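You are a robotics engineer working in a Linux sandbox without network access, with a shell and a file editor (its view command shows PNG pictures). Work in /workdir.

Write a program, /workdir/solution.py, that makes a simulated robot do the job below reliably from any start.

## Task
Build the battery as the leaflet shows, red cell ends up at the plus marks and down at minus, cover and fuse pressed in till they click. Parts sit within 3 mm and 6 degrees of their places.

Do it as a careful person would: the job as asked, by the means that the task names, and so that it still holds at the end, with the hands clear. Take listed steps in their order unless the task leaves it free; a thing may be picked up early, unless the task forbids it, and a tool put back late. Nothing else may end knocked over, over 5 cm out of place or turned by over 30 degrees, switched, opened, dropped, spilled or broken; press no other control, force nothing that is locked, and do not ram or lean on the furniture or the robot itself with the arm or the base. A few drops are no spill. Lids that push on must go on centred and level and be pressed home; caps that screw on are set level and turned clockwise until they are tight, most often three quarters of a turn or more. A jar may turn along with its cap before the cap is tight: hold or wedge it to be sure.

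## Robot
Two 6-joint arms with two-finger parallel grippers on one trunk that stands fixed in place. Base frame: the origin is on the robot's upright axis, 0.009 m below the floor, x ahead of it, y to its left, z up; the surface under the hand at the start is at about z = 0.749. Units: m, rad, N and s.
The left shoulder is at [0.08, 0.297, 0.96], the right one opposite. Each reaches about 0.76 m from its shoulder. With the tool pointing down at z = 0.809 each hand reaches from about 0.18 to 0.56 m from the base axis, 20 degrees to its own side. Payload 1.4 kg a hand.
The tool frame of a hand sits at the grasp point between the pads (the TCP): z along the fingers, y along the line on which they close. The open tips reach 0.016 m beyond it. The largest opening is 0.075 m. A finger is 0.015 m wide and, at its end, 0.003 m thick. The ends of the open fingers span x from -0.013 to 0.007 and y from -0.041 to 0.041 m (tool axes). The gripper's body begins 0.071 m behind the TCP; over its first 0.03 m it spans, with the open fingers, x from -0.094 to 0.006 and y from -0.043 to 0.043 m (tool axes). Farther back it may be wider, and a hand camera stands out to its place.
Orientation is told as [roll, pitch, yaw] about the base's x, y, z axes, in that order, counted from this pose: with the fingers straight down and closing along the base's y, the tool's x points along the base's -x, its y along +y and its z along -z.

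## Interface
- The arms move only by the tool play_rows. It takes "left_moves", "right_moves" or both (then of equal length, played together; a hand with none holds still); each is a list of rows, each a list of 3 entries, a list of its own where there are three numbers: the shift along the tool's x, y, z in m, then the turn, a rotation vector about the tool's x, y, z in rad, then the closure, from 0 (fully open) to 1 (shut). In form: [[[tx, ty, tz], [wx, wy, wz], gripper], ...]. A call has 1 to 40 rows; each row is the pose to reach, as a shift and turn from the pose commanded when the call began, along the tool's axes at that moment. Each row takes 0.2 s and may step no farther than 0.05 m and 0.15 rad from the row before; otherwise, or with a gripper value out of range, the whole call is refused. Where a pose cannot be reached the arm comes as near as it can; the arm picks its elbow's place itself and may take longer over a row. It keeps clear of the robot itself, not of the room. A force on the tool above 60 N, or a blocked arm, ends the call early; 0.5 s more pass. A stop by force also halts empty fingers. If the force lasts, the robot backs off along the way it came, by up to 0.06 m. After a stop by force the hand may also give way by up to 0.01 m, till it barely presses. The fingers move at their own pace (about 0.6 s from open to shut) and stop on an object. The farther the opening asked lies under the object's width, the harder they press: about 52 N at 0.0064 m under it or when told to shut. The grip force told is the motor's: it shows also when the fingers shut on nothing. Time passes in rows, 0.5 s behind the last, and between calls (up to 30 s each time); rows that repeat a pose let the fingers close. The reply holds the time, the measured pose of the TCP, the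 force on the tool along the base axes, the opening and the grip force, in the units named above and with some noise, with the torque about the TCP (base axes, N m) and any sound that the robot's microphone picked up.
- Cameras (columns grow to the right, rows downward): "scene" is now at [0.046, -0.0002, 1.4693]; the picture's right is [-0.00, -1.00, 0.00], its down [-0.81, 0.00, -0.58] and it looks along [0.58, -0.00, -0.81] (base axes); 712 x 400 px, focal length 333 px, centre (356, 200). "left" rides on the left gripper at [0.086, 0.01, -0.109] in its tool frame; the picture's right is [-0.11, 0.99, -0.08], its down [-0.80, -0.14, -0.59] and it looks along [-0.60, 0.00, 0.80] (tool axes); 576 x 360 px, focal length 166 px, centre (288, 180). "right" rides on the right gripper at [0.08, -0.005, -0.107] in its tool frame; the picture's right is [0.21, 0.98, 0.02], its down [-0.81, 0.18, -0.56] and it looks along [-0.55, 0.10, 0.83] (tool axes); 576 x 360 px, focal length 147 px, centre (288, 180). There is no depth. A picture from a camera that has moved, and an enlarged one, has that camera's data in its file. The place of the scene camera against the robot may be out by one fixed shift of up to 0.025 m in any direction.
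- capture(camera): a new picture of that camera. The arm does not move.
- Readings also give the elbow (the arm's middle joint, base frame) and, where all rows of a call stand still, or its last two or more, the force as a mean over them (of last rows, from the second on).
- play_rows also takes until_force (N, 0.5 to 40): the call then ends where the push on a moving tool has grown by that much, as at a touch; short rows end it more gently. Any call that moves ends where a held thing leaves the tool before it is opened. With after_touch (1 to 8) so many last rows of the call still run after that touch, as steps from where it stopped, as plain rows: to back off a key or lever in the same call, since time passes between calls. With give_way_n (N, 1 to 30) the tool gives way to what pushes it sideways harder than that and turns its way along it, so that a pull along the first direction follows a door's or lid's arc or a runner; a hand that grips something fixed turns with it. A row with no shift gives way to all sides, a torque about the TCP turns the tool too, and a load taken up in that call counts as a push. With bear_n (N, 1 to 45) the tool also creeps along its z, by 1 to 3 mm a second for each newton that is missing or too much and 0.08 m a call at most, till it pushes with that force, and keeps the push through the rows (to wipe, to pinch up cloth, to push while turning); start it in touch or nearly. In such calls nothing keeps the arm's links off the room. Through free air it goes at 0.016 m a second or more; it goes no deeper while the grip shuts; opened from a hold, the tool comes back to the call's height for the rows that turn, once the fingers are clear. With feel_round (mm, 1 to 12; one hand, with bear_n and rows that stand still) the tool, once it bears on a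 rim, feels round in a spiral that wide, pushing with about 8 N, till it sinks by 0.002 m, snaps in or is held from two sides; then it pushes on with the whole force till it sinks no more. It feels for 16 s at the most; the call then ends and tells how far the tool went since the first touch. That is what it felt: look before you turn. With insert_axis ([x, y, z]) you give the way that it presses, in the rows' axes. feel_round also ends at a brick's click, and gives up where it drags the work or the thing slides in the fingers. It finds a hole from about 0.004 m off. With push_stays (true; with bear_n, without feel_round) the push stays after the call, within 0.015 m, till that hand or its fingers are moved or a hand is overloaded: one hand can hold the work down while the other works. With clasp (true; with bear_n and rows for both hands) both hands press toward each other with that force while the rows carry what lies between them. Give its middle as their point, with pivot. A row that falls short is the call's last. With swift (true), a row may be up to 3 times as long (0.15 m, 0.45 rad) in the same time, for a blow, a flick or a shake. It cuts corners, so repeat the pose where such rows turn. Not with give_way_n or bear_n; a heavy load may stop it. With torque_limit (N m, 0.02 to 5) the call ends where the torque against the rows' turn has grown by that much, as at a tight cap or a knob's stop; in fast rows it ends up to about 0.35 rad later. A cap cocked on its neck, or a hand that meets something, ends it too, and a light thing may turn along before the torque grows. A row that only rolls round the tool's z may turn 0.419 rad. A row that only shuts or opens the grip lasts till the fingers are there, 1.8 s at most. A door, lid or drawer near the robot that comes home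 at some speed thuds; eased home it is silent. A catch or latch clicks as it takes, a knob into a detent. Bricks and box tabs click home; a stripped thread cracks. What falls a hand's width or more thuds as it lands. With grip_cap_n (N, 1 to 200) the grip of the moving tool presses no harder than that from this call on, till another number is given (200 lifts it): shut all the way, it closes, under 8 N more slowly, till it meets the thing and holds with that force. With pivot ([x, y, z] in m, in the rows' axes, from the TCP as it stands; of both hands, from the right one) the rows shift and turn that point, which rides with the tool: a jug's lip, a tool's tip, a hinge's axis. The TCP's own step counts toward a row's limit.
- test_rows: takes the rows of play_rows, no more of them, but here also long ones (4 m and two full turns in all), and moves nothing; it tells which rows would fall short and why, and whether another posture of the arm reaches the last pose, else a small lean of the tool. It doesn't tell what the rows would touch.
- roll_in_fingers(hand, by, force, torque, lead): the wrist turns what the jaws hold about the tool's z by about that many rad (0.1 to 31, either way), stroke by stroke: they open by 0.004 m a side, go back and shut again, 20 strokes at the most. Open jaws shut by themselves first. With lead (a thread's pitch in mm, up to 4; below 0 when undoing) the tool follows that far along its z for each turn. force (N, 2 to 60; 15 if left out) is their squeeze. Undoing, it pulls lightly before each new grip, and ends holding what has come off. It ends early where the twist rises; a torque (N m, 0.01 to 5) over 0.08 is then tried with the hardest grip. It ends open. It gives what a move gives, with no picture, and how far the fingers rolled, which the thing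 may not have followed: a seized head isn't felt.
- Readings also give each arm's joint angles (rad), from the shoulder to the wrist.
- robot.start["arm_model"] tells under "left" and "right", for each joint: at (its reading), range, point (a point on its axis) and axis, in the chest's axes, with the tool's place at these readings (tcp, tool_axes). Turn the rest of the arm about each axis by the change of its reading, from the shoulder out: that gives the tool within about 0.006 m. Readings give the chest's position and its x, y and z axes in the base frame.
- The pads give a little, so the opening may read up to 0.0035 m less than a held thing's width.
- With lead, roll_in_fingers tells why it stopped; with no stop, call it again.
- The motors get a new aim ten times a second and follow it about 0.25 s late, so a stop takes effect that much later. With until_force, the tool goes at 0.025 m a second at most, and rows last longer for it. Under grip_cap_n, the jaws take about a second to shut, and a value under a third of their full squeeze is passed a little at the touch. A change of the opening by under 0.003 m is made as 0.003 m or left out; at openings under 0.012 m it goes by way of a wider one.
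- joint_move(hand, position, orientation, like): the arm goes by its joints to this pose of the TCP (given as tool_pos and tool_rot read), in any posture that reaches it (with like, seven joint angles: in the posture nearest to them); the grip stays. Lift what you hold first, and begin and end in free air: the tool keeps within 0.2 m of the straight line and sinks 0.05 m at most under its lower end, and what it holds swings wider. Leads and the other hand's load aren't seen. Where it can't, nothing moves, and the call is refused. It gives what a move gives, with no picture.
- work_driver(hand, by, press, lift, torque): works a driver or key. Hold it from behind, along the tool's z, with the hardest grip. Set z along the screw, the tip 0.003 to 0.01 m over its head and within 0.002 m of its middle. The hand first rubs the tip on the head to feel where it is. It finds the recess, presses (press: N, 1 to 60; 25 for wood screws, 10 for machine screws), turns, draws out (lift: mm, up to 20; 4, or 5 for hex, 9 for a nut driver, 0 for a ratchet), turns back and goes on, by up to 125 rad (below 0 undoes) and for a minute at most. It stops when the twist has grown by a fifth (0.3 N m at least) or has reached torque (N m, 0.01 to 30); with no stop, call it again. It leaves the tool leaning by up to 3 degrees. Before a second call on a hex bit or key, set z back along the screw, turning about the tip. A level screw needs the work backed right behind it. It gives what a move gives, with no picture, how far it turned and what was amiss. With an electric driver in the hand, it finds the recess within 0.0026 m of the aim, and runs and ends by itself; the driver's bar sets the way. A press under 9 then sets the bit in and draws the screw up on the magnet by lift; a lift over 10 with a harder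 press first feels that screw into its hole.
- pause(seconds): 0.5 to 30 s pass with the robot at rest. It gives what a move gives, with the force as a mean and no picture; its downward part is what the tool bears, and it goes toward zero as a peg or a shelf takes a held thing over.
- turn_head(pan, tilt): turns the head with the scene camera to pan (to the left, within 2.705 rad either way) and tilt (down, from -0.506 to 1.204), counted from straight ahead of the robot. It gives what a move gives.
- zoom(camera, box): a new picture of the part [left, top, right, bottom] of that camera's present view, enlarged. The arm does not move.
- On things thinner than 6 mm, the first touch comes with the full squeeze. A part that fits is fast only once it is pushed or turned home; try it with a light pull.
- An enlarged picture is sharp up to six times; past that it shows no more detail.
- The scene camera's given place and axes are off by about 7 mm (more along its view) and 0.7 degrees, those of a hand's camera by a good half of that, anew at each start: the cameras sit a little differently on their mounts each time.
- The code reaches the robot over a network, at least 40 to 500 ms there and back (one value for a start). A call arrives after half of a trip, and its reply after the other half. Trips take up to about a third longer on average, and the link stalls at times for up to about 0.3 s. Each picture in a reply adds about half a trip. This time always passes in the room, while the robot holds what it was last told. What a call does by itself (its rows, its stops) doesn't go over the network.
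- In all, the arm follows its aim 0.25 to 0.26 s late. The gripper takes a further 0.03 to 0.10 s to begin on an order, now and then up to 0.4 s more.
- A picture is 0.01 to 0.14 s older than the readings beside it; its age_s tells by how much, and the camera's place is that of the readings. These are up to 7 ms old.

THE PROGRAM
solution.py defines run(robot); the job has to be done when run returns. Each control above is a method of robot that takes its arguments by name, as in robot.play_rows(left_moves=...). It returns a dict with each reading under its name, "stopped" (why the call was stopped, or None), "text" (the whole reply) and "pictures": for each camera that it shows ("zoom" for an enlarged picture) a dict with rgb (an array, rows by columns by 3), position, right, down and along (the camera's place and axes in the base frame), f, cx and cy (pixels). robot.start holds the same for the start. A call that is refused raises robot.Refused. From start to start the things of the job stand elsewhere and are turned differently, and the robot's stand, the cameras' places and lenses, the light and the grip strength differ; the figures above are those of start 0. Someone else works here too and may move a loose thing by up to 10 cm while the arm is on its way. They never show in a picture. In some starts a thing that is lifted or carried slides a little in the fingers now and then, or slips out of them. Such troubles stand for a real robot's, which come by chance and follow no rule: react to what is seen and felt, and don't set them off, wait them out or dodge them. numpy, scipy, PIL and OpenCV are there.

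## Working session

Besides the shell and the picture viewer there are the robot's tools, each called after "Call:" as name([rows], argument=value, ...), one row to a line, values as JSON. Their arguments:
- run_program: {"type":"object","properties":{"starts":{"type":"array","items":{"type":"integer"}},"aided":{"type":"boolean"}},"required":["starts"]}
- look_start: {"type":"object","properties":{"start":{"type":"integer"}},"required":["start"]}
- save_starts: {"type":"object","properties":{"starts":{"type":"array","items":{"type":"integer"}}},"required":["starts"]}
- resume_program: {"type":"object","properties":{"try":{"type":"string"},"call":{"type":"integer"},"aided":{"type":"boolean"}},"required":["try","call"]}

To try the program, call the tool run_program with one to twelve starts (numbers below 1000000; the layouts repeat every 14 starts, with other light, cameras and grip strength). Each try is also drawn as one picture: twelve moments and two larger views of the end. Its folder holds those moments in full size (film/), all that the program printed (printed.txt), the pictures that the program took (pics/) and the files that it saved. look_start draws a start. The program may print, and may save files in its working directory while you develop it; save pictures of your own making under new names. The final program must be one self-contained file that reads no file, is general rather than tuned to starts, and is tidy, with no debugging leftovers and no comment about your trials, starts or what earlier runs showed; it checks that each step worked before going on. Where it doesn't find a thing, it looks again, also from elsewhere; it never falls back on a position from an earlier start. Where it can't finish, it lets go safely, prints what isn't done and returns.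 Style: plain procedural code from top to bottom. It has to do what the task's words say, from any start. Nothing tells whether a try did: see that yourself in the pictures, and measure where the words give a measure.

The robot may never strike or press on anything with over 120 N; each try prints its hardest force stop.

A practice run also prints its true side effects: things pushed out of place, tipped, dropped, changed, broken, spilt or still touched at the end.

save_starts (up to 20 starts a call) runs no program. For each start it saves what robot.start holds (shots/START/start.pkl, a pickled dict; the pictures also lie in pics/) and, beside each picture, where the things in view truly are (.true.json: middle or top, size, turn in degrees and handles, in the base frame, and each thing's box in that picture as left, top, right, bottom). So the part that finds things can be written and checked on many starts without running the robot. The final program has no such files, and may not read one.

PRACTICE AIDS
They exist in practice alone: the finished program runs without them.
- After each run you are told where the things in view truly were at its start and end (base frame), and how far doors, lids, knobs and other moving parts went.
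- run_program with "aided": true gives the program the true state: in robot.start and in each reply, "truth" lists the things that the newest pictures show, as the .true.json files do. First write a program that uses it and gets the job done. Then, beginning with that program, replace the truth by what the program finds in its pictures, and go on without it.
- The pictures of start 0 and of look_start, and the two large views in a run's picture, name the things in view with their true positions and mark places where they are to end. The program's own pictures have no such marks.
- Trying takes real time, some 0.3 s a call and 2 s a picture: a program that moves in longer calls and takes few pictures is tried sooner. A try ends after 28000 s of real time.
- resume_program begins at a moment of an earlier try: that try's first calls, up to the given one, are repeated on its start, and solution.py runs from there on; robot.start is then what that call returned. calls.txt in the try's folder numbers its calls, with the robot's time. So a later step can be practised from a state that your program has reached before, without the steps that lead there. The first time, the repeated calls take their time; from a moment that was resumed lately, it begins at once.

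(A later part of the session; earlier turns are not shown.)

```bash
cd /workdir && cat src/5_shapes.py src/7_plan.py
```

```text
# ---------------------------------------------------------------- shapes

# A part's y runs along the battery and its z points up as it is built in; a cell's z points to its red end.

def prism(x, y, radius, low, high):
    return np.vstack([circle(x, y, z, radius, 12)[:, :3] for z in (low, high)])


def block(x, y, dx, dy, low, high):
    return corners((x - dx, y - dy, low), (x + dx, y + dy, high))


BOARD_THICKNESS, HANDLE_V, HANDLE_TOP = 12.0, 289.0, 36.0
COVER_TOP, SOCKET_TOP = 68.8, 77.4
FIXTURES = ([block(0, 0, 23.5, 56.5, 0, BASE_TOP), block(0, 0, 26.5, 59.5, 0, 17.5), block(0, 0, 33, 66, 0, 6),
             block(0, 64, 8, 5, 0, 14), block(-100, -180, 6, 13, 0, 8), block(0, 0, 140, 300, -BOARD_THICKNESS, 0)]
            + [block(0, v, 58, 5, HANDLE_TOP - 8, HANDLE_TOP) for v in (-HANDLE_V, HANDLE_V)]
            + [block(u, v, 25, 4, 0, 8) for u in (-20, 70) for v in (-146, -234)]
            + [prism(u, v + 50 * k, 14, 0, 14) for u, v, n in ((-110, 105, 4), (-65, 130, 3), (-20, 105, 3)) for k in range(n)])
SOLIDS = {"cell": [prism(0, 0, 9, -32.2, 32.2)],
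          "spacer": [block(0, 0, 23.5, 56.5, 0, 10.5), prism(0, 33, 2, 10.5, 17.5), prism(0, -33, 2, 10.5, 17.5)],
          "contact board": [block(0, 0, 21, 54, 0, 1.6), block(0, 0, 8, 16, 1.6, 10.6)],
          "cover": [block(0, 0, 26.0, 59.2, 0, COVER_TOP), block(0, 0, 5.9, 13.1, COVER_TOP, SOCKET_TOP)],
          "fuse": [block(0, 0, 2.4, 9.4, 7, 18.9), block(0, 4.7, 0.5, 2.8, 0, 7), block(0, -4.7, 0.5, 2.8, 0, 7)]}
TEAL, ORANGE, GREEN, BLUE = np.array([[-0.7, 0.7, 0], [0.8, -0.4, -0.4], [-0.5, 1, -0.5], [-0.4, -0.4, 0.8]])
ANY = np.zeros(3)


def outward(outline, eye, middle):
    """Turns the outline's directions so that, seen from the eye, the middle is on its inside."""
    sign = np.sign((np.cross(outline[:, 3:6], eye - outline[:, :3]) * (outline[:, :3] - middle)).sum(1))
    return np.c_[outline[:, :3], outline[:, 3:6] * sign[:, None], outline[:, 6:]]


def block_outline(solid, eye, step, change, creases=False):
    ends, lines = (solid.min(0), solid.max(0)), []
    facing = eye < ends[0], eye > ends[1]
    for axis, i, j in itertools.product(range(3), (0, 1), (0, 1)):
        a, b = (axis + 1) % 3, (axis + 2) % 3
        points = np.array(ends)
        points[:, a], points[:, b] = ends[i][a], ends[j][b]
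        if facing[i][a] != facing[j][b] or (creases and facing[i][a]):
            lines.append(line(*points, step, ANY if facing[i][a] == facing[j][b] else change))
    return outward(np.vstack(lines), eye, solid.mean(0))


def cell_outline(eye):
    near_end, edge = np.sign(eye[2]), np.arccos(9 / max(norm(eye[:2]), 10))
    lines = []
    for side in (-1, 1):
        x, y, _ = rz(heading(eye) + side * edge) @ [9, 0, 0]
        lines += [line((x, y, -31), (x, y, 24), 3, -TEAL), line((x, y, 25), (x, y, 31.5), 3, TEAL)]
        rim = circle(0, 0, 32.25 * side, 8.75, 24, TEAL * side)
        toward = rim[:, :2] @ eye[:2] > 0
        lines.append(rim[~toward if side == near_end and abs(eye[2]) > 32.5 else toward])
    band = circle(0, 0, 24.5, 9, 24, -TEAL)
    disc = circle(0, 0, 32.5 * near_end, 4.0 if near_end > 0 else 7.2, 16, -TEAL * near_end)
    return np.vstack([outward(np.vstack(lines), eye, np.zeros(3)), outward(disc, eye, (0, 0, 32.5 * near_end)),
                      outward(band[band[:, :2] @ unit(eye[:2]) > 2], eye, (0, 0, -1000))])


def part_outline(part, eye):
    """The edges that the part shows to an eye at this place in its own frame."""
    kind, solids = part["kind"], SOLIDS[part["kind"]]
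    if kind == "cell":
        return cell_outline(eye)
    if kind == "spacer":
        return np.vstack([block_outline(solids[0], eye, 4, -ORANGE)]
                         + [circle(u, v, 10.5, 6.15, 10, (1, 0, -0.5)) for u, v in POCKETS])
    if kind == "contact board":
        return np.vstack([block_outline(solids[0], eye, 3, -GREEN), block_outline(solids[1], eye, 3, (0, 1, 0))]
                         + [rectangle(u, v, 1.7, 3.8, 8.2, 5, GREEN) for u in (-14.6, 14.6) for v in range(-40, 41, 20)])
    if kind == "cover":
        return np.vstack([block_outline(solids[0], eye, 4, ANY, True), block_outline(solids[1], eye, 2, ANY),
                          rectangle(0, 0, SOCKET_TOP, 2.15, 8.65, 2, BRIGHTER)])
    metal = (-1, 0, 0.5) if 0 < within(KIT["board"], part["pose"][0])[2] < 5 else ANY
    return np.vstack([block_outline(solids[0], eye, 1.5, -BLUE)] + [block_outline(s, eye, 1.5, metal) for s in solids[1:]])


def solids_of(parts):
    return [at(part["pose"], solid) for part in parts for solid in SOLIDS[part["kind"]]]


def fixtures(sunk=0.0):
    return [at(KIT["board"], solid - sunk * UP) for solid in FIXTURES]


def others(part):
    return [other for other in KIT["loose"] + KIT["built"] if other is not part]


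def finger(side, opening, sections):
    return np.array([(x, side * (opening / 2 + y), z) for z, low, high, thick in sections for x in (low, high) for y in (0, thick)])


def gripper_solids(hand, opening):
    """The fingers, the body and the camera, in the tool's frame."""
    sections = [(0.016, -0.003, 0.005, 0.003), (-0.006, -0.013, 0.007, 0.005), (-0.071, -0.094, 0.007, 0.02)]
    camera = ARM[hand]["mount"][0]
    return ([finger(side, opening, sections[k:k + 2]) for k in (0, 1) for side in (-1, 1)]
            + [corners((-0.094, -0.045, -0.18), (0.006, 0.045, -0.071)), corners(camera - 0.015, camera + 0.015),
               np.vstack([corners(camera - 0.012, camera), corners((0, -0.012, -0.16), (0.006, 0.012, -0.14))])])


def arm_solids(hand, camera):
    """What of this arm can stand in the way of that camera."""
    q, (p, R) = ARM[hand]["q"], true_pose(hand)
    solids = [p + solid @ R.T for solid in gripper_solids(hand, ARM[hand]["width"])]
    if camera == hand:
        return solids[:5]
    joint = shoulder(hand)
    for length, angle in ((UPPER_ARM, q[1]), (FOREARM, q[1] + q[2] - CRANK), (WRIST, q[1:4].sum())):
        axes = rz(q[0]) @ ry(angle)
        solids.append(joint + corners((-0.045, -0.045, -0.04), (0.045, 0.045, length + 0.04)) @ axes.T)
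        joint = joint + length * axes[:, 2]
    return solids


def hidden(eye, points, solids, behind=False):
    """Which points have one of the convex solids between them and the eye, or also behind them."""
    rays = eye - points
    rays /= np.linalg.norm(rays, axis=1, keepdims=True)
    out = np.zeros(len(points), bool)
    for solid in solids:
        if np.linalg.norm(np.cross(solid.mean(0) - points, rays), axis=1).min() > norm(np.ptp(solid, axis=0)) * 0.7:
            continue
        planes = ConvexHull(solid).equations
        rate = rays @ planes[:, :3].T + 1e-12
        t = -(points @ planes[:, :3].T + planes[:, 3] + 2e-4) / rate
        enter, leave = np.where(rate < 0, t, -1).max(1), np.where(rate > 0, t, 9).min(1)
        out |= (leave > enter) & (behind | (leave > 0)) & (enter < np.linalg.norm(eye - points, axis=1))
    return out


def middle_of(part):
    return at(part["pose"], SOLIDS[part["kind"]][0].mean(0))


def on_board(points):
    return np.all(np.abs(within(KIT["board"], points)[..., :2]) < (140, 300), axis=-1)


def floor_height(points):
    """The height of the board, or beside it of the table, under these points."""
    return KIT["board"][0][2] - KIT["scale"] * BOARD_THICKNESS * ~on_board(points)


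# ---------------------------------------------------------------- planning

MAP_CORNER, MAP_SIZE = np.array([0.0, -0.75]), (900, 1500)
CLEARANCES = ((1, np.inf), (2, 8.0), (4, 2.5), (7, 0.8), (12, 0.2))    # what it costs to come nearer than so many mm
TRUNK = corners((-0.1, -0.36, 0.0), (0.13, 0.36, 0.99))
SPARE_SPOTS = [(75, 185), (75, 130), (88, 60), (88, 0), (88, -60), (-90, -115), (-60, -110), (-95, -240), (-120, 60), (-120, -30)]


def map_cells(points):
    return np.clip(np.round((points[:, :2] - MAP_CORNER) * 1000).astype(np.int32), 0, np.subtract(MAP_SIZE, 1))


def height_maps(parts):
    """The heights of all that is in the way, on a millimetre grid, widened by each of the clearances."""
    heights = np.full(MAP_SIZE, KIT["board"][0][2] - KIT["scale"] * BOARD_THICKNESS, np.float32)
    leaflet = at(KIT["home"], block(230, 0, 70, 200, 0, 300))
    for solid in sorted(fixtures() + solids_of(parts) + [leaflet, TRUNK], key=lambda solid: solid[:, 2].max()):
        cv2.fillConvexPoly(heights, cv2.convexHull(map_cells(solid)[:, ::-1].astype(np.int32)), solid[:, 2].max())
    return [cv2.dilate(heights, cv2.getStructuringElement(cv2.MORPH_ELLIPSE, (2 * r + 1,) * 2)) for r, _ in CLEARANCES]


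def crowding(maps, pose, cloud):
    """What it costs to have these points, given in the frame of the pose, so near to other things."""
    points = pose[0] + cloud @ pose[1].T
    (i, j), z, worst = map_cells(points).T, points[:, 2] + 0.001, 0.0
    for heights, (_, cost) in zip(maps[::-1], CLEARANCES[::-1]):
        under = heights[i, j] > z
        if not under.any():
            break
        i, j, z, worst = i[under], j[under], z[under], cost
    return worst


def skin(solid, step):
    """Points all over a convex solid."""
    points = [solid]
    for a, b, c in solid[ConvexHull(solid).simplices]:
        n = 1 + int(max(norm(b - a), norm(c - a), norm(c - b)) / step)
        i, j = np.triu_indices(n + 1)
        points.append(a + np.outer(i / n, b - a) + np.outer(1 - j / n, c - a))
    points = np.vstack(points)
    return points[np.unique(np.round(points / step), axis=0, return_index=True)[1]]


@functools.lru_cache(maxsize=None)
def gripper_cloud(hand, opening):
    """Points on the gripper, in the tool's frame, at an opening in whole millimetres."""
    solids = gripper_solids(hand, opening / 1000)
    return np.vstack([skin(s, 0.002) for s in solids[:2]] + [skin(s, 0.007) for s in solids[2:4]]
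                     + [skin(s + 0.003 * np.sign(s - s.mean(0)), 0.011) for s in solids[4:]])


def part_cloud(kind):
    return np.vstack([skin(solid, 5.0) for solid in SOLIDS[kind]]) * KIT["scale"]


def grasp(point, axes, pad, width, cost=0.0, spare=14):
    """A grasp in the part's frame, with the given point of the pads (tool frame, m) at the part's point (mm)."""
    width = width * KIT["scale"]
    return {"pose": (np.multiply(point, KIT["scale"]) - axes @ pad, axes), "width": width, "cost": cost,
            "opening": round(1000 * width + spare)}


def mid_pad(depth):
    """The middle of the pads, so many millimetres from their ends."""
    return TIP + np.array([1 - 0.18 * depth, 0, -depth]) / 1000


def pad_corner(axes, way):
    """The end of the pads that reaches farthest that way."""
    return TIP + np.array([1 + 4 * np.clip(3 * axes[:, 0] @ way, -1, 1), 0, 0]) / 1000


def leaning(bearing, degrees):
    return [tool_axes(bearing, np.radians(lean)) for lean in degrees]


def grasps_of(kind):
    upright, across = (-20, -10, 0, 10, 20, 30, 40), np.pi / 2
    if kind == "cell":
        return ([grasp(end @ [0, 0, 32.5 - down], end @ R, mid_pad(depth), 18, cost)
                 for end in (FLAT, UPSIDE_DOWN) for down, depth, cost in ((7, 5.5, 0.6), (12, 9, 0.0))
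                 for R in leaning(0, (-50, -44, -15, 0, 10, 20, 30, 40, 52, 58))]
                + [grasp((0, 0, 0), R, mid_pad(6), 18) for R in leaning(0, (-120, -90, -60, 60, 90, 120))])
    if kind == "spacer":
        return [grasp((0, v, 7), R, mid_pad(4.5), 47, abs(v) / 30) for v in (0, -22, 22, -42, 42) for R in leaning(across, upright)]
    if kind == "contact board":
        return [grasp(4 * R[:, 2] * [1, 1, 0] + [0, 0, 2.6], R, pad_corner(R, -UP), width)
                for bearing, width in ((0, 32), (across, 16)) for R in leaning(bearing, upright)]
    if kind == "cover":
        return ([grasp((0, 0, COVER_TOP - 14), R, mid_pad(9), 52.5, 0, 16) for R in leaning(across, upright)]
                + [grasp((0, v, COVER_TOP - 14), R, mid_pad(9), 52.5, 3, 16) for v in (-44, 44) for R in leaning(across, (-45, 0, 25, 50))]
                + [grasp(3 * R[:, 2] * [1, 1, 0] + [0, 0, COVER_TOP + 0.6], R, pad_corner(R, -UP), 26.2, 1.5)
                   for R in leaning(0, (-60, -54, -48, -42, -36, 0, 15, 30, 45, 52, 58))]
                + [grasp((x, v, 8), R, mid_pad(0), 2, 2, 18) for x in (4, 12) for v in (-58.2, 58.2) for R in leaning(0, (135, 140, 146))])
    flat = [lean * side for side in (-1, 1) for lean in (42, 46, 50, 55, 60, 75, 90, 105, 120, 126, 132, 138)]
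    return ([grasp((2.3 * np.sign(R[0, 2]), 0, 13 - 2 * R[2, 2]), R, pad_corner(R, (np.sign(R[0, 2]), 0, 0)), 18.8, 0, 12) for R in leaning(0, flat)]
            + [grasp((0, 0, 14), R, mid_pad(4), 18.8, 0, 12) for R in leaning(0, (-15, 0, 15, 30, 160, 180, 200))]
            + [grasp((0, 0, 6), R, pad_corner(R, UP), 15.1, 2, 12) for R in leaning(0, (130, 160, 180, 200, 215, 228, 234))])


def twins(kind, pose):
    """The poses in which the part looks the same as in this one."""
    n = 24 if kind == "cell" else 2
    return [(pose[0], pose[1] @ rz(2 * np.pi * k / n)) for k in range(n)]


def backed(pose, distance=0.012, rise=0.0):
    """The tool drawn back along its fingers, and raised."""
    return pose[0] - distance * pose[1][:, 2] + rise * UP, pose[1]


def pose_cost(maps, hand, pose, opening, rise=0.025):
    """How awkward it is to bring the tool to this pose; infinite where it can't be done."""
    if pose[1][2, 2] > -0.45:
        return np.inf
    q = motor_angles(hand, pose)
    margin = joint_margin(q)
    if margin > 0.02:
        margin = min(margin, joint_margin(motor_angles(hand, shifted(pose, rise * UP))))
    if margin <= 0.02:
        return np.inf
    cloud = gripper_cloud(hand, opening)
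    cost = crowding(maps, pose, cloud)
    if cost < np.inf:
        cost = max(cost, crowding(maps, backed(pose), cloud))
    return cost + 0.05 / margin + 3 * (1 + pose[1][2, 2]) + 0.3 * (q[4] ** 2 + q[5] ** 2)


def stand(maps, kind, pose, drops, rise=0.025):
    """For each hand and grasp, the best way to hold the part in this pose: (cost, twin, height of letting go)."""
    table = {}
    for hand, (k, hold) in itertools.product(SIDE, enumerate(grasps_of(kind))):
        ways = []
        for twin in twins(kind, pose):
            tool = compose(twin, hold["pose"])
            if abs(tool[1][2, 1]) < 0.3 and tool[1][2, 2] < -0.45 and joint_margin(inverse(hand, tool)) > -0.1:
                ways += [(pose_cost(maps, hand, shifted(tool, drop * UP), hold["opening"], rise - drop) + price, twin, drop)
                         for drop, price in drops]
        best = min(ways, key=lambda way: way[0], default=(np.inf,))
        if best[0] < np.inf:
            table[hand, k] = (best[0] + hold["cost"] / 2, *best[1:])
    return table


def spare_poses(maps, part):
    """Free places on the board where the part can be put down to be taken afresh."""
    kind, cloud, poses = part["kind"], part_cloud(part["kind"]), []
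    middle = SOLIDS[kind][0].mean(0)
    faces = {"cell": [FLAT, UPSIDE_DOWN, ON_SIDE], "cover": [FLAT, ON_SIDE], "fuse": [ON_SIDE, UPSIDE_DOWN]}.get(kind, [FLAT])
    for (u, v), face in itertools.product(SPARE_SPOTS, faces):
        for angle in np.radians(np.arange(0, 360 if face is ON_SIDE else 30 if kind == "cell" else 180, 90 if kind == "cell" else 30)):
            R = KIT["board"][1] @ rz(angle) @ face
            pose = at((at(KIT["board"], (u, v, resting_height(kind, face))), R), -middle), R
            if crowding(maps, pose, cloud) < 0.5:
                poses.append(pose)
    return poses


def best_link(a, b):
    """The cheapest hand and grasp that serve in both tables: (cost, key)."""
    return min(((a[key][0] + b[key][0], key) for key in a if key in b), default=(np.inf, None))


def plan_move(part, goal, regrasp):
    """The first pick and place on the cheapest way to the goal's table, or, with no goal, to a free place."""
    kind, maps = part["kind"], height_maps(others(part))
    tables = [stand(maps, kind, part["pose"], [(0, 0)]), goal or {}]
    if regrasp:
        drops = [(0, 0), (0.007, 3)] if kind == "fuse" else [(0, 0)]
        tables += [stand(maps, kind, pose, drops) for pose in spare_poses(maps, part)]
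    best, open_ends = {0: (0.0, None, None)}, [0]
    while open_ends:
        i = min(open_ends, key=lambda n: best[n][0])
        open_ends.remove(i)
        if i == 1 or (i and goal is None):
            cost, j, (hand, k) = best[i]
            return {"cost": cost, "part": part, "hand": hand, "grasp": grasps_of(kind)[k], "from": tables[0][hand, k][1],
                    "to": tables[j][hand, k][1], "drop": tables[j][hand, k][2], "last": j == 1}
        picks = {key: way for key, way in tables[i].items() if not way[2]}
        for j in range(1, len(tables)):
            cost, key = best_link(picks, tables[j])
            if best[i][0] + cost + 2 < best.get(j, (np.inf,))[0]:
                best[j] = (best[i][0] + cost + 2, *(best[i][1:] if i else (j, key)))
                open_ends += [j] * (j not in open_ends)
    return None
```

```bash
cd /workdir && cat src/8_handle.py src/9_job.py
```

```text
# ---------------------------------------------------------------- taking and putting

# For each kind: the height (mm) of its origin when built in, how much higher it begins to engage,
# and how much higher it clears all that is built before it.
SEATS = {"cell": (37.0, 21.5, 65.0), "spacer": (61.5, 8.0, 8.0), "contact board": (72.0, 7.0, 7.0),
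         "cover": (17.5, 54.5, 66.0), "fuse": (88.0, 7.0, 7.0)}
FINGERTIPS = TIP + [[0, -0.01, 0], [0, 0.01, 0]]


def lifted(hand, pose, height):
    """Motor angles for the pose raised to this height, with the tool leaning outward as far as that needs."""
    axis = unit(np.cross(pose[0] - shoulder(hand), UP))
    tries = [motor_angles(hand, (np.r_[pose[0][:2], height], turn(lean * axis) @ pose[1])) for lean in np.arange(0, 0.8, 0.03)]
    return np.clip(next((q for q in tries if joint_margin(q) > 0), max(tries, key=joint_margin)), JOINT_LOW, JOINT_HIGH)


def route_to(hand, end, held=None):
    """Motor angles up from where the hand is, across above everything, and down to the end pose."""
    start, maps = true_pose(hand), height_maps(others(held))
    cloud = gripper_cloud(hand, 5 * round(200 * ARM[hand]["width"]))
    if held:
        cloud = np.vstack([cloud, held["grip"][0] + part_cloud(held["kind"]) @ held["grip"][1].T])
    for height in np.arange(min(start[0][2], end[0][2], 0.99), 1.0, 0.01):
        across = np.linspace(*[lifted(hand, pose, max(height, pose[0][2])) for pose in (start, end)], 30)
        if not any(crowding(maps, shifted(true_pose(hand, q), -0.018 * UP), cloud) for q in across):
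            break
    up, down = [[lifted(hand, pose, z) for z in np.arange(pose[0][2], height, 0.015)] for pose in (start, end)]
    return up[1:] + list(across) + down[::-1]


def travel(robot, hand, end, held=None):
    return glide(robot, {hand: route_to(hand, end, held)}, 0.12 if held else 0.17)


def go_to_rest(robot, *hands):
    glide(robot, {hand: route_to(hand, rest_pose(hand)) for hand in hands}, 0.17)
    for hand in hands:
        ARM[hand]["local"] = np.zeros(6)


def refit(views, part, spread, holder=None):
    """Brings the part's pose and the arms' calibration into line with the pictures. Tells if the part is there."""
    before = part["pose"], {hand: arm["local"] for hand, arm in ARM.items()}
    for reaches in ((12, 6, 4), (4, 3, 2, 2)):
        pose, corrections, met, missed = fit_part(views, part, spread, reaches, 1.0, holder)
        for view in views:
            if view["camera"] in ARM:
                ARM[view["camera"]]["local"] = ARM[view["camera"]]["local"] + corrections[view["camera"]]
                view["pose"] = hand_camera(view["camera"], true_pose(view["camera"], view["q"]))
        part["pose"] = compose(true_pose(holder), pose) if holder else pose
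    dev_fit(views, part, before, met, missed, holder)  # DEV
    if met < max(20, 0.8 * missed):
        part["pose"] = before[0]
        for hand, arm in ARM.items():
            arm["local"] = before[1][hand]
        return False
    if holder:
        part["grip"] = pose
    return True


def measure_held(robot, hand, part, focus):
    views = [look_at(robot, camera, focus) for camera in ("scene", OTHER[hand], hand)]
    part["pose"] = compose(true_pose(hand), part["grip"])
    return refit(views, part, IN_FINGERS, hand)


def holding(hand, hold):
    return -0.0045 < ARM[hand]["width"] - hold["width"] < 0.003


def swing_to(hand, goal, points):
    """Motor angles after the swing of the shoulder that brings the points to their height at the goal."""
    miss, J = shortfall(hand, goal, points)
    return ARM[hand]["q"] + [0, miss[:, 2].mean() / J[:, 2, 1].mean(), 0, 0, 0, 0]


def take(robot, plan):
    """Picks the part up as planned. Tells if it is in the fingers."""
    hand, part, hold = plan["hand"], plan["part"], plan["grasp"]
    part["pose"] = plan["from"]
    ARM[hand].update(opening=hold["opening"] / 1000, local=np.zeros(6))
    inside = hold["width"] < 0.005
    if not travel(robot, hand, backed(compose(part["pose"], hold["pose"]), 0.035 if inside else 0.012, 0 if inside else 0.02)):
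        return False
    views = [look_at(robot, camera, middle_of(part)) for camera in ("scene", hand)]
    if not refit(views, part, PROPPED if part["kind"] in ON_RAILS or part.get("propped") else LYING):
        print("The", part["kind"], "is not where it was.")
        return False
    goal = compose(part["pose"], hold["pose"])
    if not move(robot, hand, backed(goal, 0.012, 0.004), shifted(goal, 0.004 * UP), speed=0.05):
        return False
    trim(robot, hand, goal, FINGERTIPS, 0.0012)
    glide(robot, {hand: [swing_to(hand, goal, FINGERTIPS)]}, 0.02, False)
    print("at grasp", (compose(invert(goal), true_pose(hand))[0] * 1000).round(1))  # DEV
    set_opening(robot, hand, 0.0)
    part["grip"] = compose(invert(true_pose(hand)), part["pose"])
    nominal = invert(hold["pose"])
    part["grip"] = np.where([1, 0, 1], part["grip"][0], nominal[0]), nominal[1]
    print("gripped", ARM[hand]["width"], round(hold["width"], 4), (compose(invert(goal), true_pose(hand))[0] * 1000).round(1))  # DEV
    if holding(hand, hold) and move(robot, hand, shifted(true_pose(hand), 0.022 * UP), speed=0.05, free=False) and holding(hand, hold):
        return True
    print("The", part["kind"], "was not gripped.")
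    let_go(robot, hand, hold)
    return False


def let_go(robot, hand, hold):
    bear(robot, hand, 0)
    set_opening(robot, hand, hold["opening"] / 1000)
    pose = backed(true_pose(hand), 0.035 if hold["width"] < 0.005 else 0.012)
    move(robot, hand, pose, shifted(pose, 0.02 * UP), speed=0.05, free=False)


def lowest_points(part, pose):
    """Points of the held part, in the tool's frame, that lead the way as it is lowered to the pose."""
    points = np.vstack(SOLIDS[part["kind"]])
    heights = points @ pose[1][2]
    points = points[heights < heights.min() + 1]
    return at(part["grip"], points.mean(0, keepdims=True) if part["kind"] == "cell" else points[np.argsort(points @ [0.1, 1, 0.1])[[0, -1]]])


def tool_for(hand, part, pose):
    """The tool's pose that has the held part at this pose."""
    return compose(pose, invert(part["grip"]))


def put_down(robot, plan):
    """Sets the held part on a free place."""
    hand, part = plan["hand"], plan["part"]
    if travel(robot, hand, shifted(tool_for(hand, part, plan["to"]), 0.02 * UP), part) and holding(hand, plan["grasp"]):
        measure_held(robot, hand, part, plan["to"][0] + 0.02 * UP)
        goal = tool_for(hand, part, plan["to"])
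        move(robot, hand, shifted(goal, 0.012 * UP), shifted(goal, (plan["drop"] or -0.005) * UP), speed=0.03, free=False)
    let_go(robot, hand, plan["grasp"])
    part.update(pose=plan["to"], propped=False)


def insert(robot, plan):
    """Brings the held part over its seat and lowers it in. Tells if it went in."""
    hand, part, seat = plan["hand"], plan["part"], plan["to"]
    _, entry, clear = np.multiply(SEATS[part["kind"]], KIT["scale"])
    focus = seat[0] + entry * UP
    if not travel(robot, hand, shifted(tool_for(hand, part, seat), (clear + 0.018) * UP), part) or not holding(hand, plan["grasp"]):
        return False
    if not measure_held(robot, hand, part, focus):
        return False
    for attempt in range(4):
        goal = tool_for(hand, part, seat)
        height = true_pose(hand)[0][2]
        route = [lifted(hand, goal, z) for z in np.linspace(max(height - 0.005, goal[0][2] + entry + 0.008), goal[0][2] + entry + 0.006, 6)]
        if not glide(robot, {hand: route}, 0.05) or not holding(hand, plan["grasp"]):
            return False
        measure_held(robot, hand, part, focus)
        goal, points = tool_for(hand, part, seat), lowest_points(part, seat)
        trim(robot, hand, shifted(goal, entry * UP), points, 0.0005)
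        glide(robot, {hand: [swing_to(hand, shifted(goal, (entry - 0.003) * UP), points)]}, 0.02, False)
        print("entering", (shortfall(hand, shifted(goal, entry * UP), points)[0].mean(0) * 1000).round(1))  # DEV
        move(robot, hand, shifted(goal, (plan["drop"] or -0.004) * UP), speed=0.03, free=False)
        for force in (3, 6):
            print("lowered", (shortfall(hand, goal, points)[0].mean(0) * 1000).round(1), plan["drop"])  # DEV
            if -shortfall(hand, goal, points)[0][:, 2].mean() > plan["drop"] + 0.003:
                bear(robot, hand, force, points.mean(0), 1.5)
        left = -shortfall(hand, goal, points)[0][:, 2].mean()
        if left < max(entry / 2, plan["drop"] + 0.003):
            return True
        print("The", part["kind"], "did not go in; trying again.")
        move(robot, hand, shifted(true_pose(hand), (entry + 0.014 - left) * UP), speed=0.04, free=False)
        measure_held(robot, hand, part, focus)
    return False


def press_home(robot, part, most):
    """Presses on the middle of the part's top with the shut fingers, harder and harder. Tells if it clicked."""
    maps = height_maps(others(None))

    def top():
        return np.r_[part["pose"][0][:2], np.vstack(solids_of([part]))[:, 2].max()]

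    ways = []
    for hand, lean, bearing in itertools.product(SIDE, np.radians(np.arange(0, 41, 5)), np.radians(np.arange(-90, 91, 15))):
        R = KIT["board"][1] @ tool_axes(bearing, lean)
        pad = pad_corner(R, -UP)
        ways.append((pose_cost(maps, hand, (top() + 0.002 * UP - R @ pad, R), 0), hand, R, pad))
    cost, hand, R, pad = min(ways, key=lambda way: way[0])
    ARM[hand].update(opening=0.0, local=np.zeros(6))
    if cost == np.inf or not travel(robot, hand, (top() + 0.02 * UP - R @ pad, R)):
        return False
    refit([look_at(robot, camera, top()) for camera in ("scene", hand)], part, STANDING_PROUD)
    goal = top() - R @ pad, R
    move(robot, hand, shifted(goal, 0.006 * UP), speed=0.04)
    trim(robot, hand, goal, pad[None], 0.0006)
    glide(robot, {hand: [swing_to(hand, shifted(goal, -0.002 * UP), pad[None])]}, 0.02, False)
    text = ""
    for force in np.arange(5, most + 1, 5):
        text = bear(robot, hand, force, pad)
        print("press", force, (shortfall(hand, goal, pad[None])[0][0] * 1000).round(1), ARM[hand]["force"], text and text[-150:])  # DEV
        if text is None or "click" in text:
            break
    bear(robot, hand, 0)
    move(robot, hand, shifted(true_pose(hand), 0.03 * UP), speed=0.06, free=False)
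    go_to_rest(robot, hand)
    return text is not None and "click" in text


def slide_board(robot, goal, tolerance):
    """Takes the board by both handles and slides it to the goal."""
    maps, grips = height_maps(others(None)), {}
    for hand, side in SIDE.items():
        holds = [grasp((u, side * HANDLE_V, HANDLE_TOP - 4), R, mid_pad(8), 8)["pose"] for u in (-30, 0, 30) for R in leaning(0, range(0, 45, 5))]
        costs = [pose_cost(maps, hand, compose(KIT["board"], hold), 26) + (0 if reachable(hand, compose(goal, hold)) else np.inf) for hold in holds]
        if min(costs) == np.inf:
            return False
        grips[hand] = compose(KIT["board"], holds[np.argmin(costs)])
        ARM[hand].update(opening=0.026, local=np.zeros(6))
    arrived = (glide(robot, {hand: route_to(hand, shifted(grips[hand], 0.04 * UP)) for hand in SIDE}, 0.17)
               and glide(robot, {hand: straight(hand, [grips[hand]]) for hand in SIDE}, 0.05))
    if arrived and all(0.003 < set_opening(robot, hand, 0.0) < 0.012 for hand in SIDE):
        ends = {hand: compose(goal, compose(invert(KIT["board"]), true_pose(hand))) for hand in SIDE}
        force = 0.0
        for _ in range(50):
            left = {hand: (ends[hand][0] - true_pose(hand)[0]) * [1, 1, 0] for hand in SIDE}
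            far = max(map(norm, left.values()))
            print("slide", [(d * 1000).round(1) for d in left.values()], round(force, 1))  # DEV
            if far < tolerance or force > 20:
                break
            step, aims = min(0.02, 0.7 * far), {}
            for hand, arm in ARM.items():
                q = motor_angles(hand, shifted(ends[hand], left[hand] * (step / far - 1)))
                aims[hand] = list(np.linspace(arm["aim"], q - arm["sag"] + strain(hand, force * left[hand] / far), 5)[1:])
            if play(robot, aims) is None:
                break
            gone = far - max(norm((ends[hand][0] - true_pose(hand)[0])[:2]) for hand in SIDE)
            force += (1.5 if far > 0.02 else 0.6) * np.clip(0.8 - gone / step, -1, 1)
        play(robot, {hand: list(np.linspace(arm["aim"], arm["q"] - arm["sag"], 5)) for hand, arm in ARM.items()})
    for hand in SIDE:
        set_opening(robot, hand, 0.026)
    glide(robot, {hand: straight(hand, [shifted(true_pose(hand), 0.045 * UP)]) for hand in SIDE}, 0.05, False)
    go_to_rest(robot, *SIDE)
    return find_board(robot)


# ---------------------------------------------------------------- the job

WORKING_DISTANCE = 0.39


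def build_order(view):
    """The leaflet's steps as (kind, seat on the board): back row, then front row, each with its plus marks first."""
    redness = []
    for u, v in POCKETS:
        r, g, _ = np.median(sample(view["image"], project(view, at(KIT["board"], circle(LABEL_U + u, v, 0.7, 7)[None, :, :3])))[0], axis=0)
        redness.append((r - g) / (r + g + 1))
    plus = [(k % 2 == 1) == (np.median(redness[1::2]) > np.median(redness[::2])) for k in range(len(POCKETS))]
    order = sorted(range(len(POCKETS)), key=lambda k: (-POCKETS[k][0], not plus[k]))
    return ([("cell", ((*POCKETS[k], SEATS["cell"][0]), FLAT if plus[k] else UPSIDE_DOWN)) for k in order]
            + [(kind, ((0, 0, SEATS[kind][0]), FLAT)) for kind in ("spacer", "contact board", "cover", "fuse")])


def seat_pose(seat):
    return at(KIT["board"], seat[0]), KIT["board"][1] @ seat[1]


def look_round(robot):
    views = survey(robot) or (find_board(robot) and survey(robot))
    if views:
        take_stock(views)
    return views


def plan_step(kind, seat):
    pose = seat_pose(seat)
    drops = [(0, 0), (0.006, 0.3), (0.013, 0.6)] if kind == "cell" else [(0, 0), (0.003, 1)]
    goal = stand(height_maps(others(None)), kind, pose, drops, SEATS[kind][1] * KIT["scale"] + 0.015)
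    parts = [part for part in KIT["loose"] if part["kind"] == kind and (kind != "cell" or part["pose"][1][2, 2] * pose[1][2, 2] > -0.5)]
    plans = list(filter(None, [plan_move(part, goal, False) for part in parts]))
    if not any(plan["cost"] < 9 for plan in plans):
        plans = filter(None, [plan_move(part, goal, True) for part in parts])
    return min(plans, key=lambda plan: plan["cost"], default=None)


def carry_out(robot, plan, seat=None):
    part = plan["part"]
    print("PLAN", part["kind"], plan["hand"], round(plan["cost"], 1), plan["last"], plan["drop"], round(plan["grasp"]["width"], 3), within(KIT["board"], plan["from"][0]).round(), within(KIT["board"], plan["to"][0]).round())  # DEV
    if take(robot, plan):
        if not plan["last"]:
            put_down(robot, plan)
        elif insert(robot, plan):
            let_go(robot, plan["hand"], plan["grasp"])
            forget(part)
            KIT["built"].append({"kind": part["kind"], "pose": plan["to"], "seat": seat})
        else:
            put_down(robot, dict(plan, to=plan["from"], drop=0))
    go_to_rest(robot, plan["hand"])


def start_up(robot):
    set_up(robot)
    for hand in SIDE:
        renew_aim(robot, hand)
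    glide(robot, {hand: [rest_angles(hand)] for hand in SIDE})
    robot.turn_head(pan=-0.1, tilt=1.0)
    as_view(robot.capture(camera="scene")["pictures"]["scene"], "scene")
    if not find_board(robot):
        return False
    sight_fingers(robot)
    sight_board(robot, LABEL_VIEWS)
    KIT["home"] = KIT["board"]
    return True


def draw_board_near(robot):
    for _ in range(4):
        look_round(robot)
        strays = [part for part in KIT["loose"] if np.all(np.abs(within(KIT["board"], middle_of(part))[:2] - (-300, 0)) < (160, 315))]
        plan = next(filter(None, (plan_move(part, None, True) for part in strays)), None)
        if plan is None:
            break
        carry_out(robot, plan)
    board = KIT["board"]
    slide_board(robot, shifted(board, board[1][:, 0] * (WORKING_DISTANCE - board[0][0])), 0.008)
    sight_board(robot, LABEL_VIEWS[-1:])


def build(robot, limit=40):
    for _ in range(limit):
        dev_save(len(KIT["built"]))  # DEV
        views = look_round(robot)
        steps = KIT.setdefault("steps", build_order(views[0]))
        if KIT["built"]:
            part = KIT["built"][-1]
            refit([look_at(robot, camera, part["pose"][0]) for camera in ("scene", *SIDE)], part, STANDING_PROUD)
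            print("SEATED", part["kind"], (within(KIT["board"], part["pose"][0]) - part["seat"][0]).round(1))  # DEV
            if part["kind"] in ("cover", "fuse") and not part.get("pressed"):
                part["pressed"] = True
                press_home(robot, part, 55)
                continue
        if len(KIT["built"]) == len(steps):
            return
        kind, seat = steps[len(KIT["built"])]
        plan = plan_step(kind, seat)
        if plan is None:
            return
        carry_out(robot, plan, seat)


def run(robot):
    start_up(robot)
    dev_save("start")  # DEV
    draw_board_near(robot)
    build(robot, 3)
```

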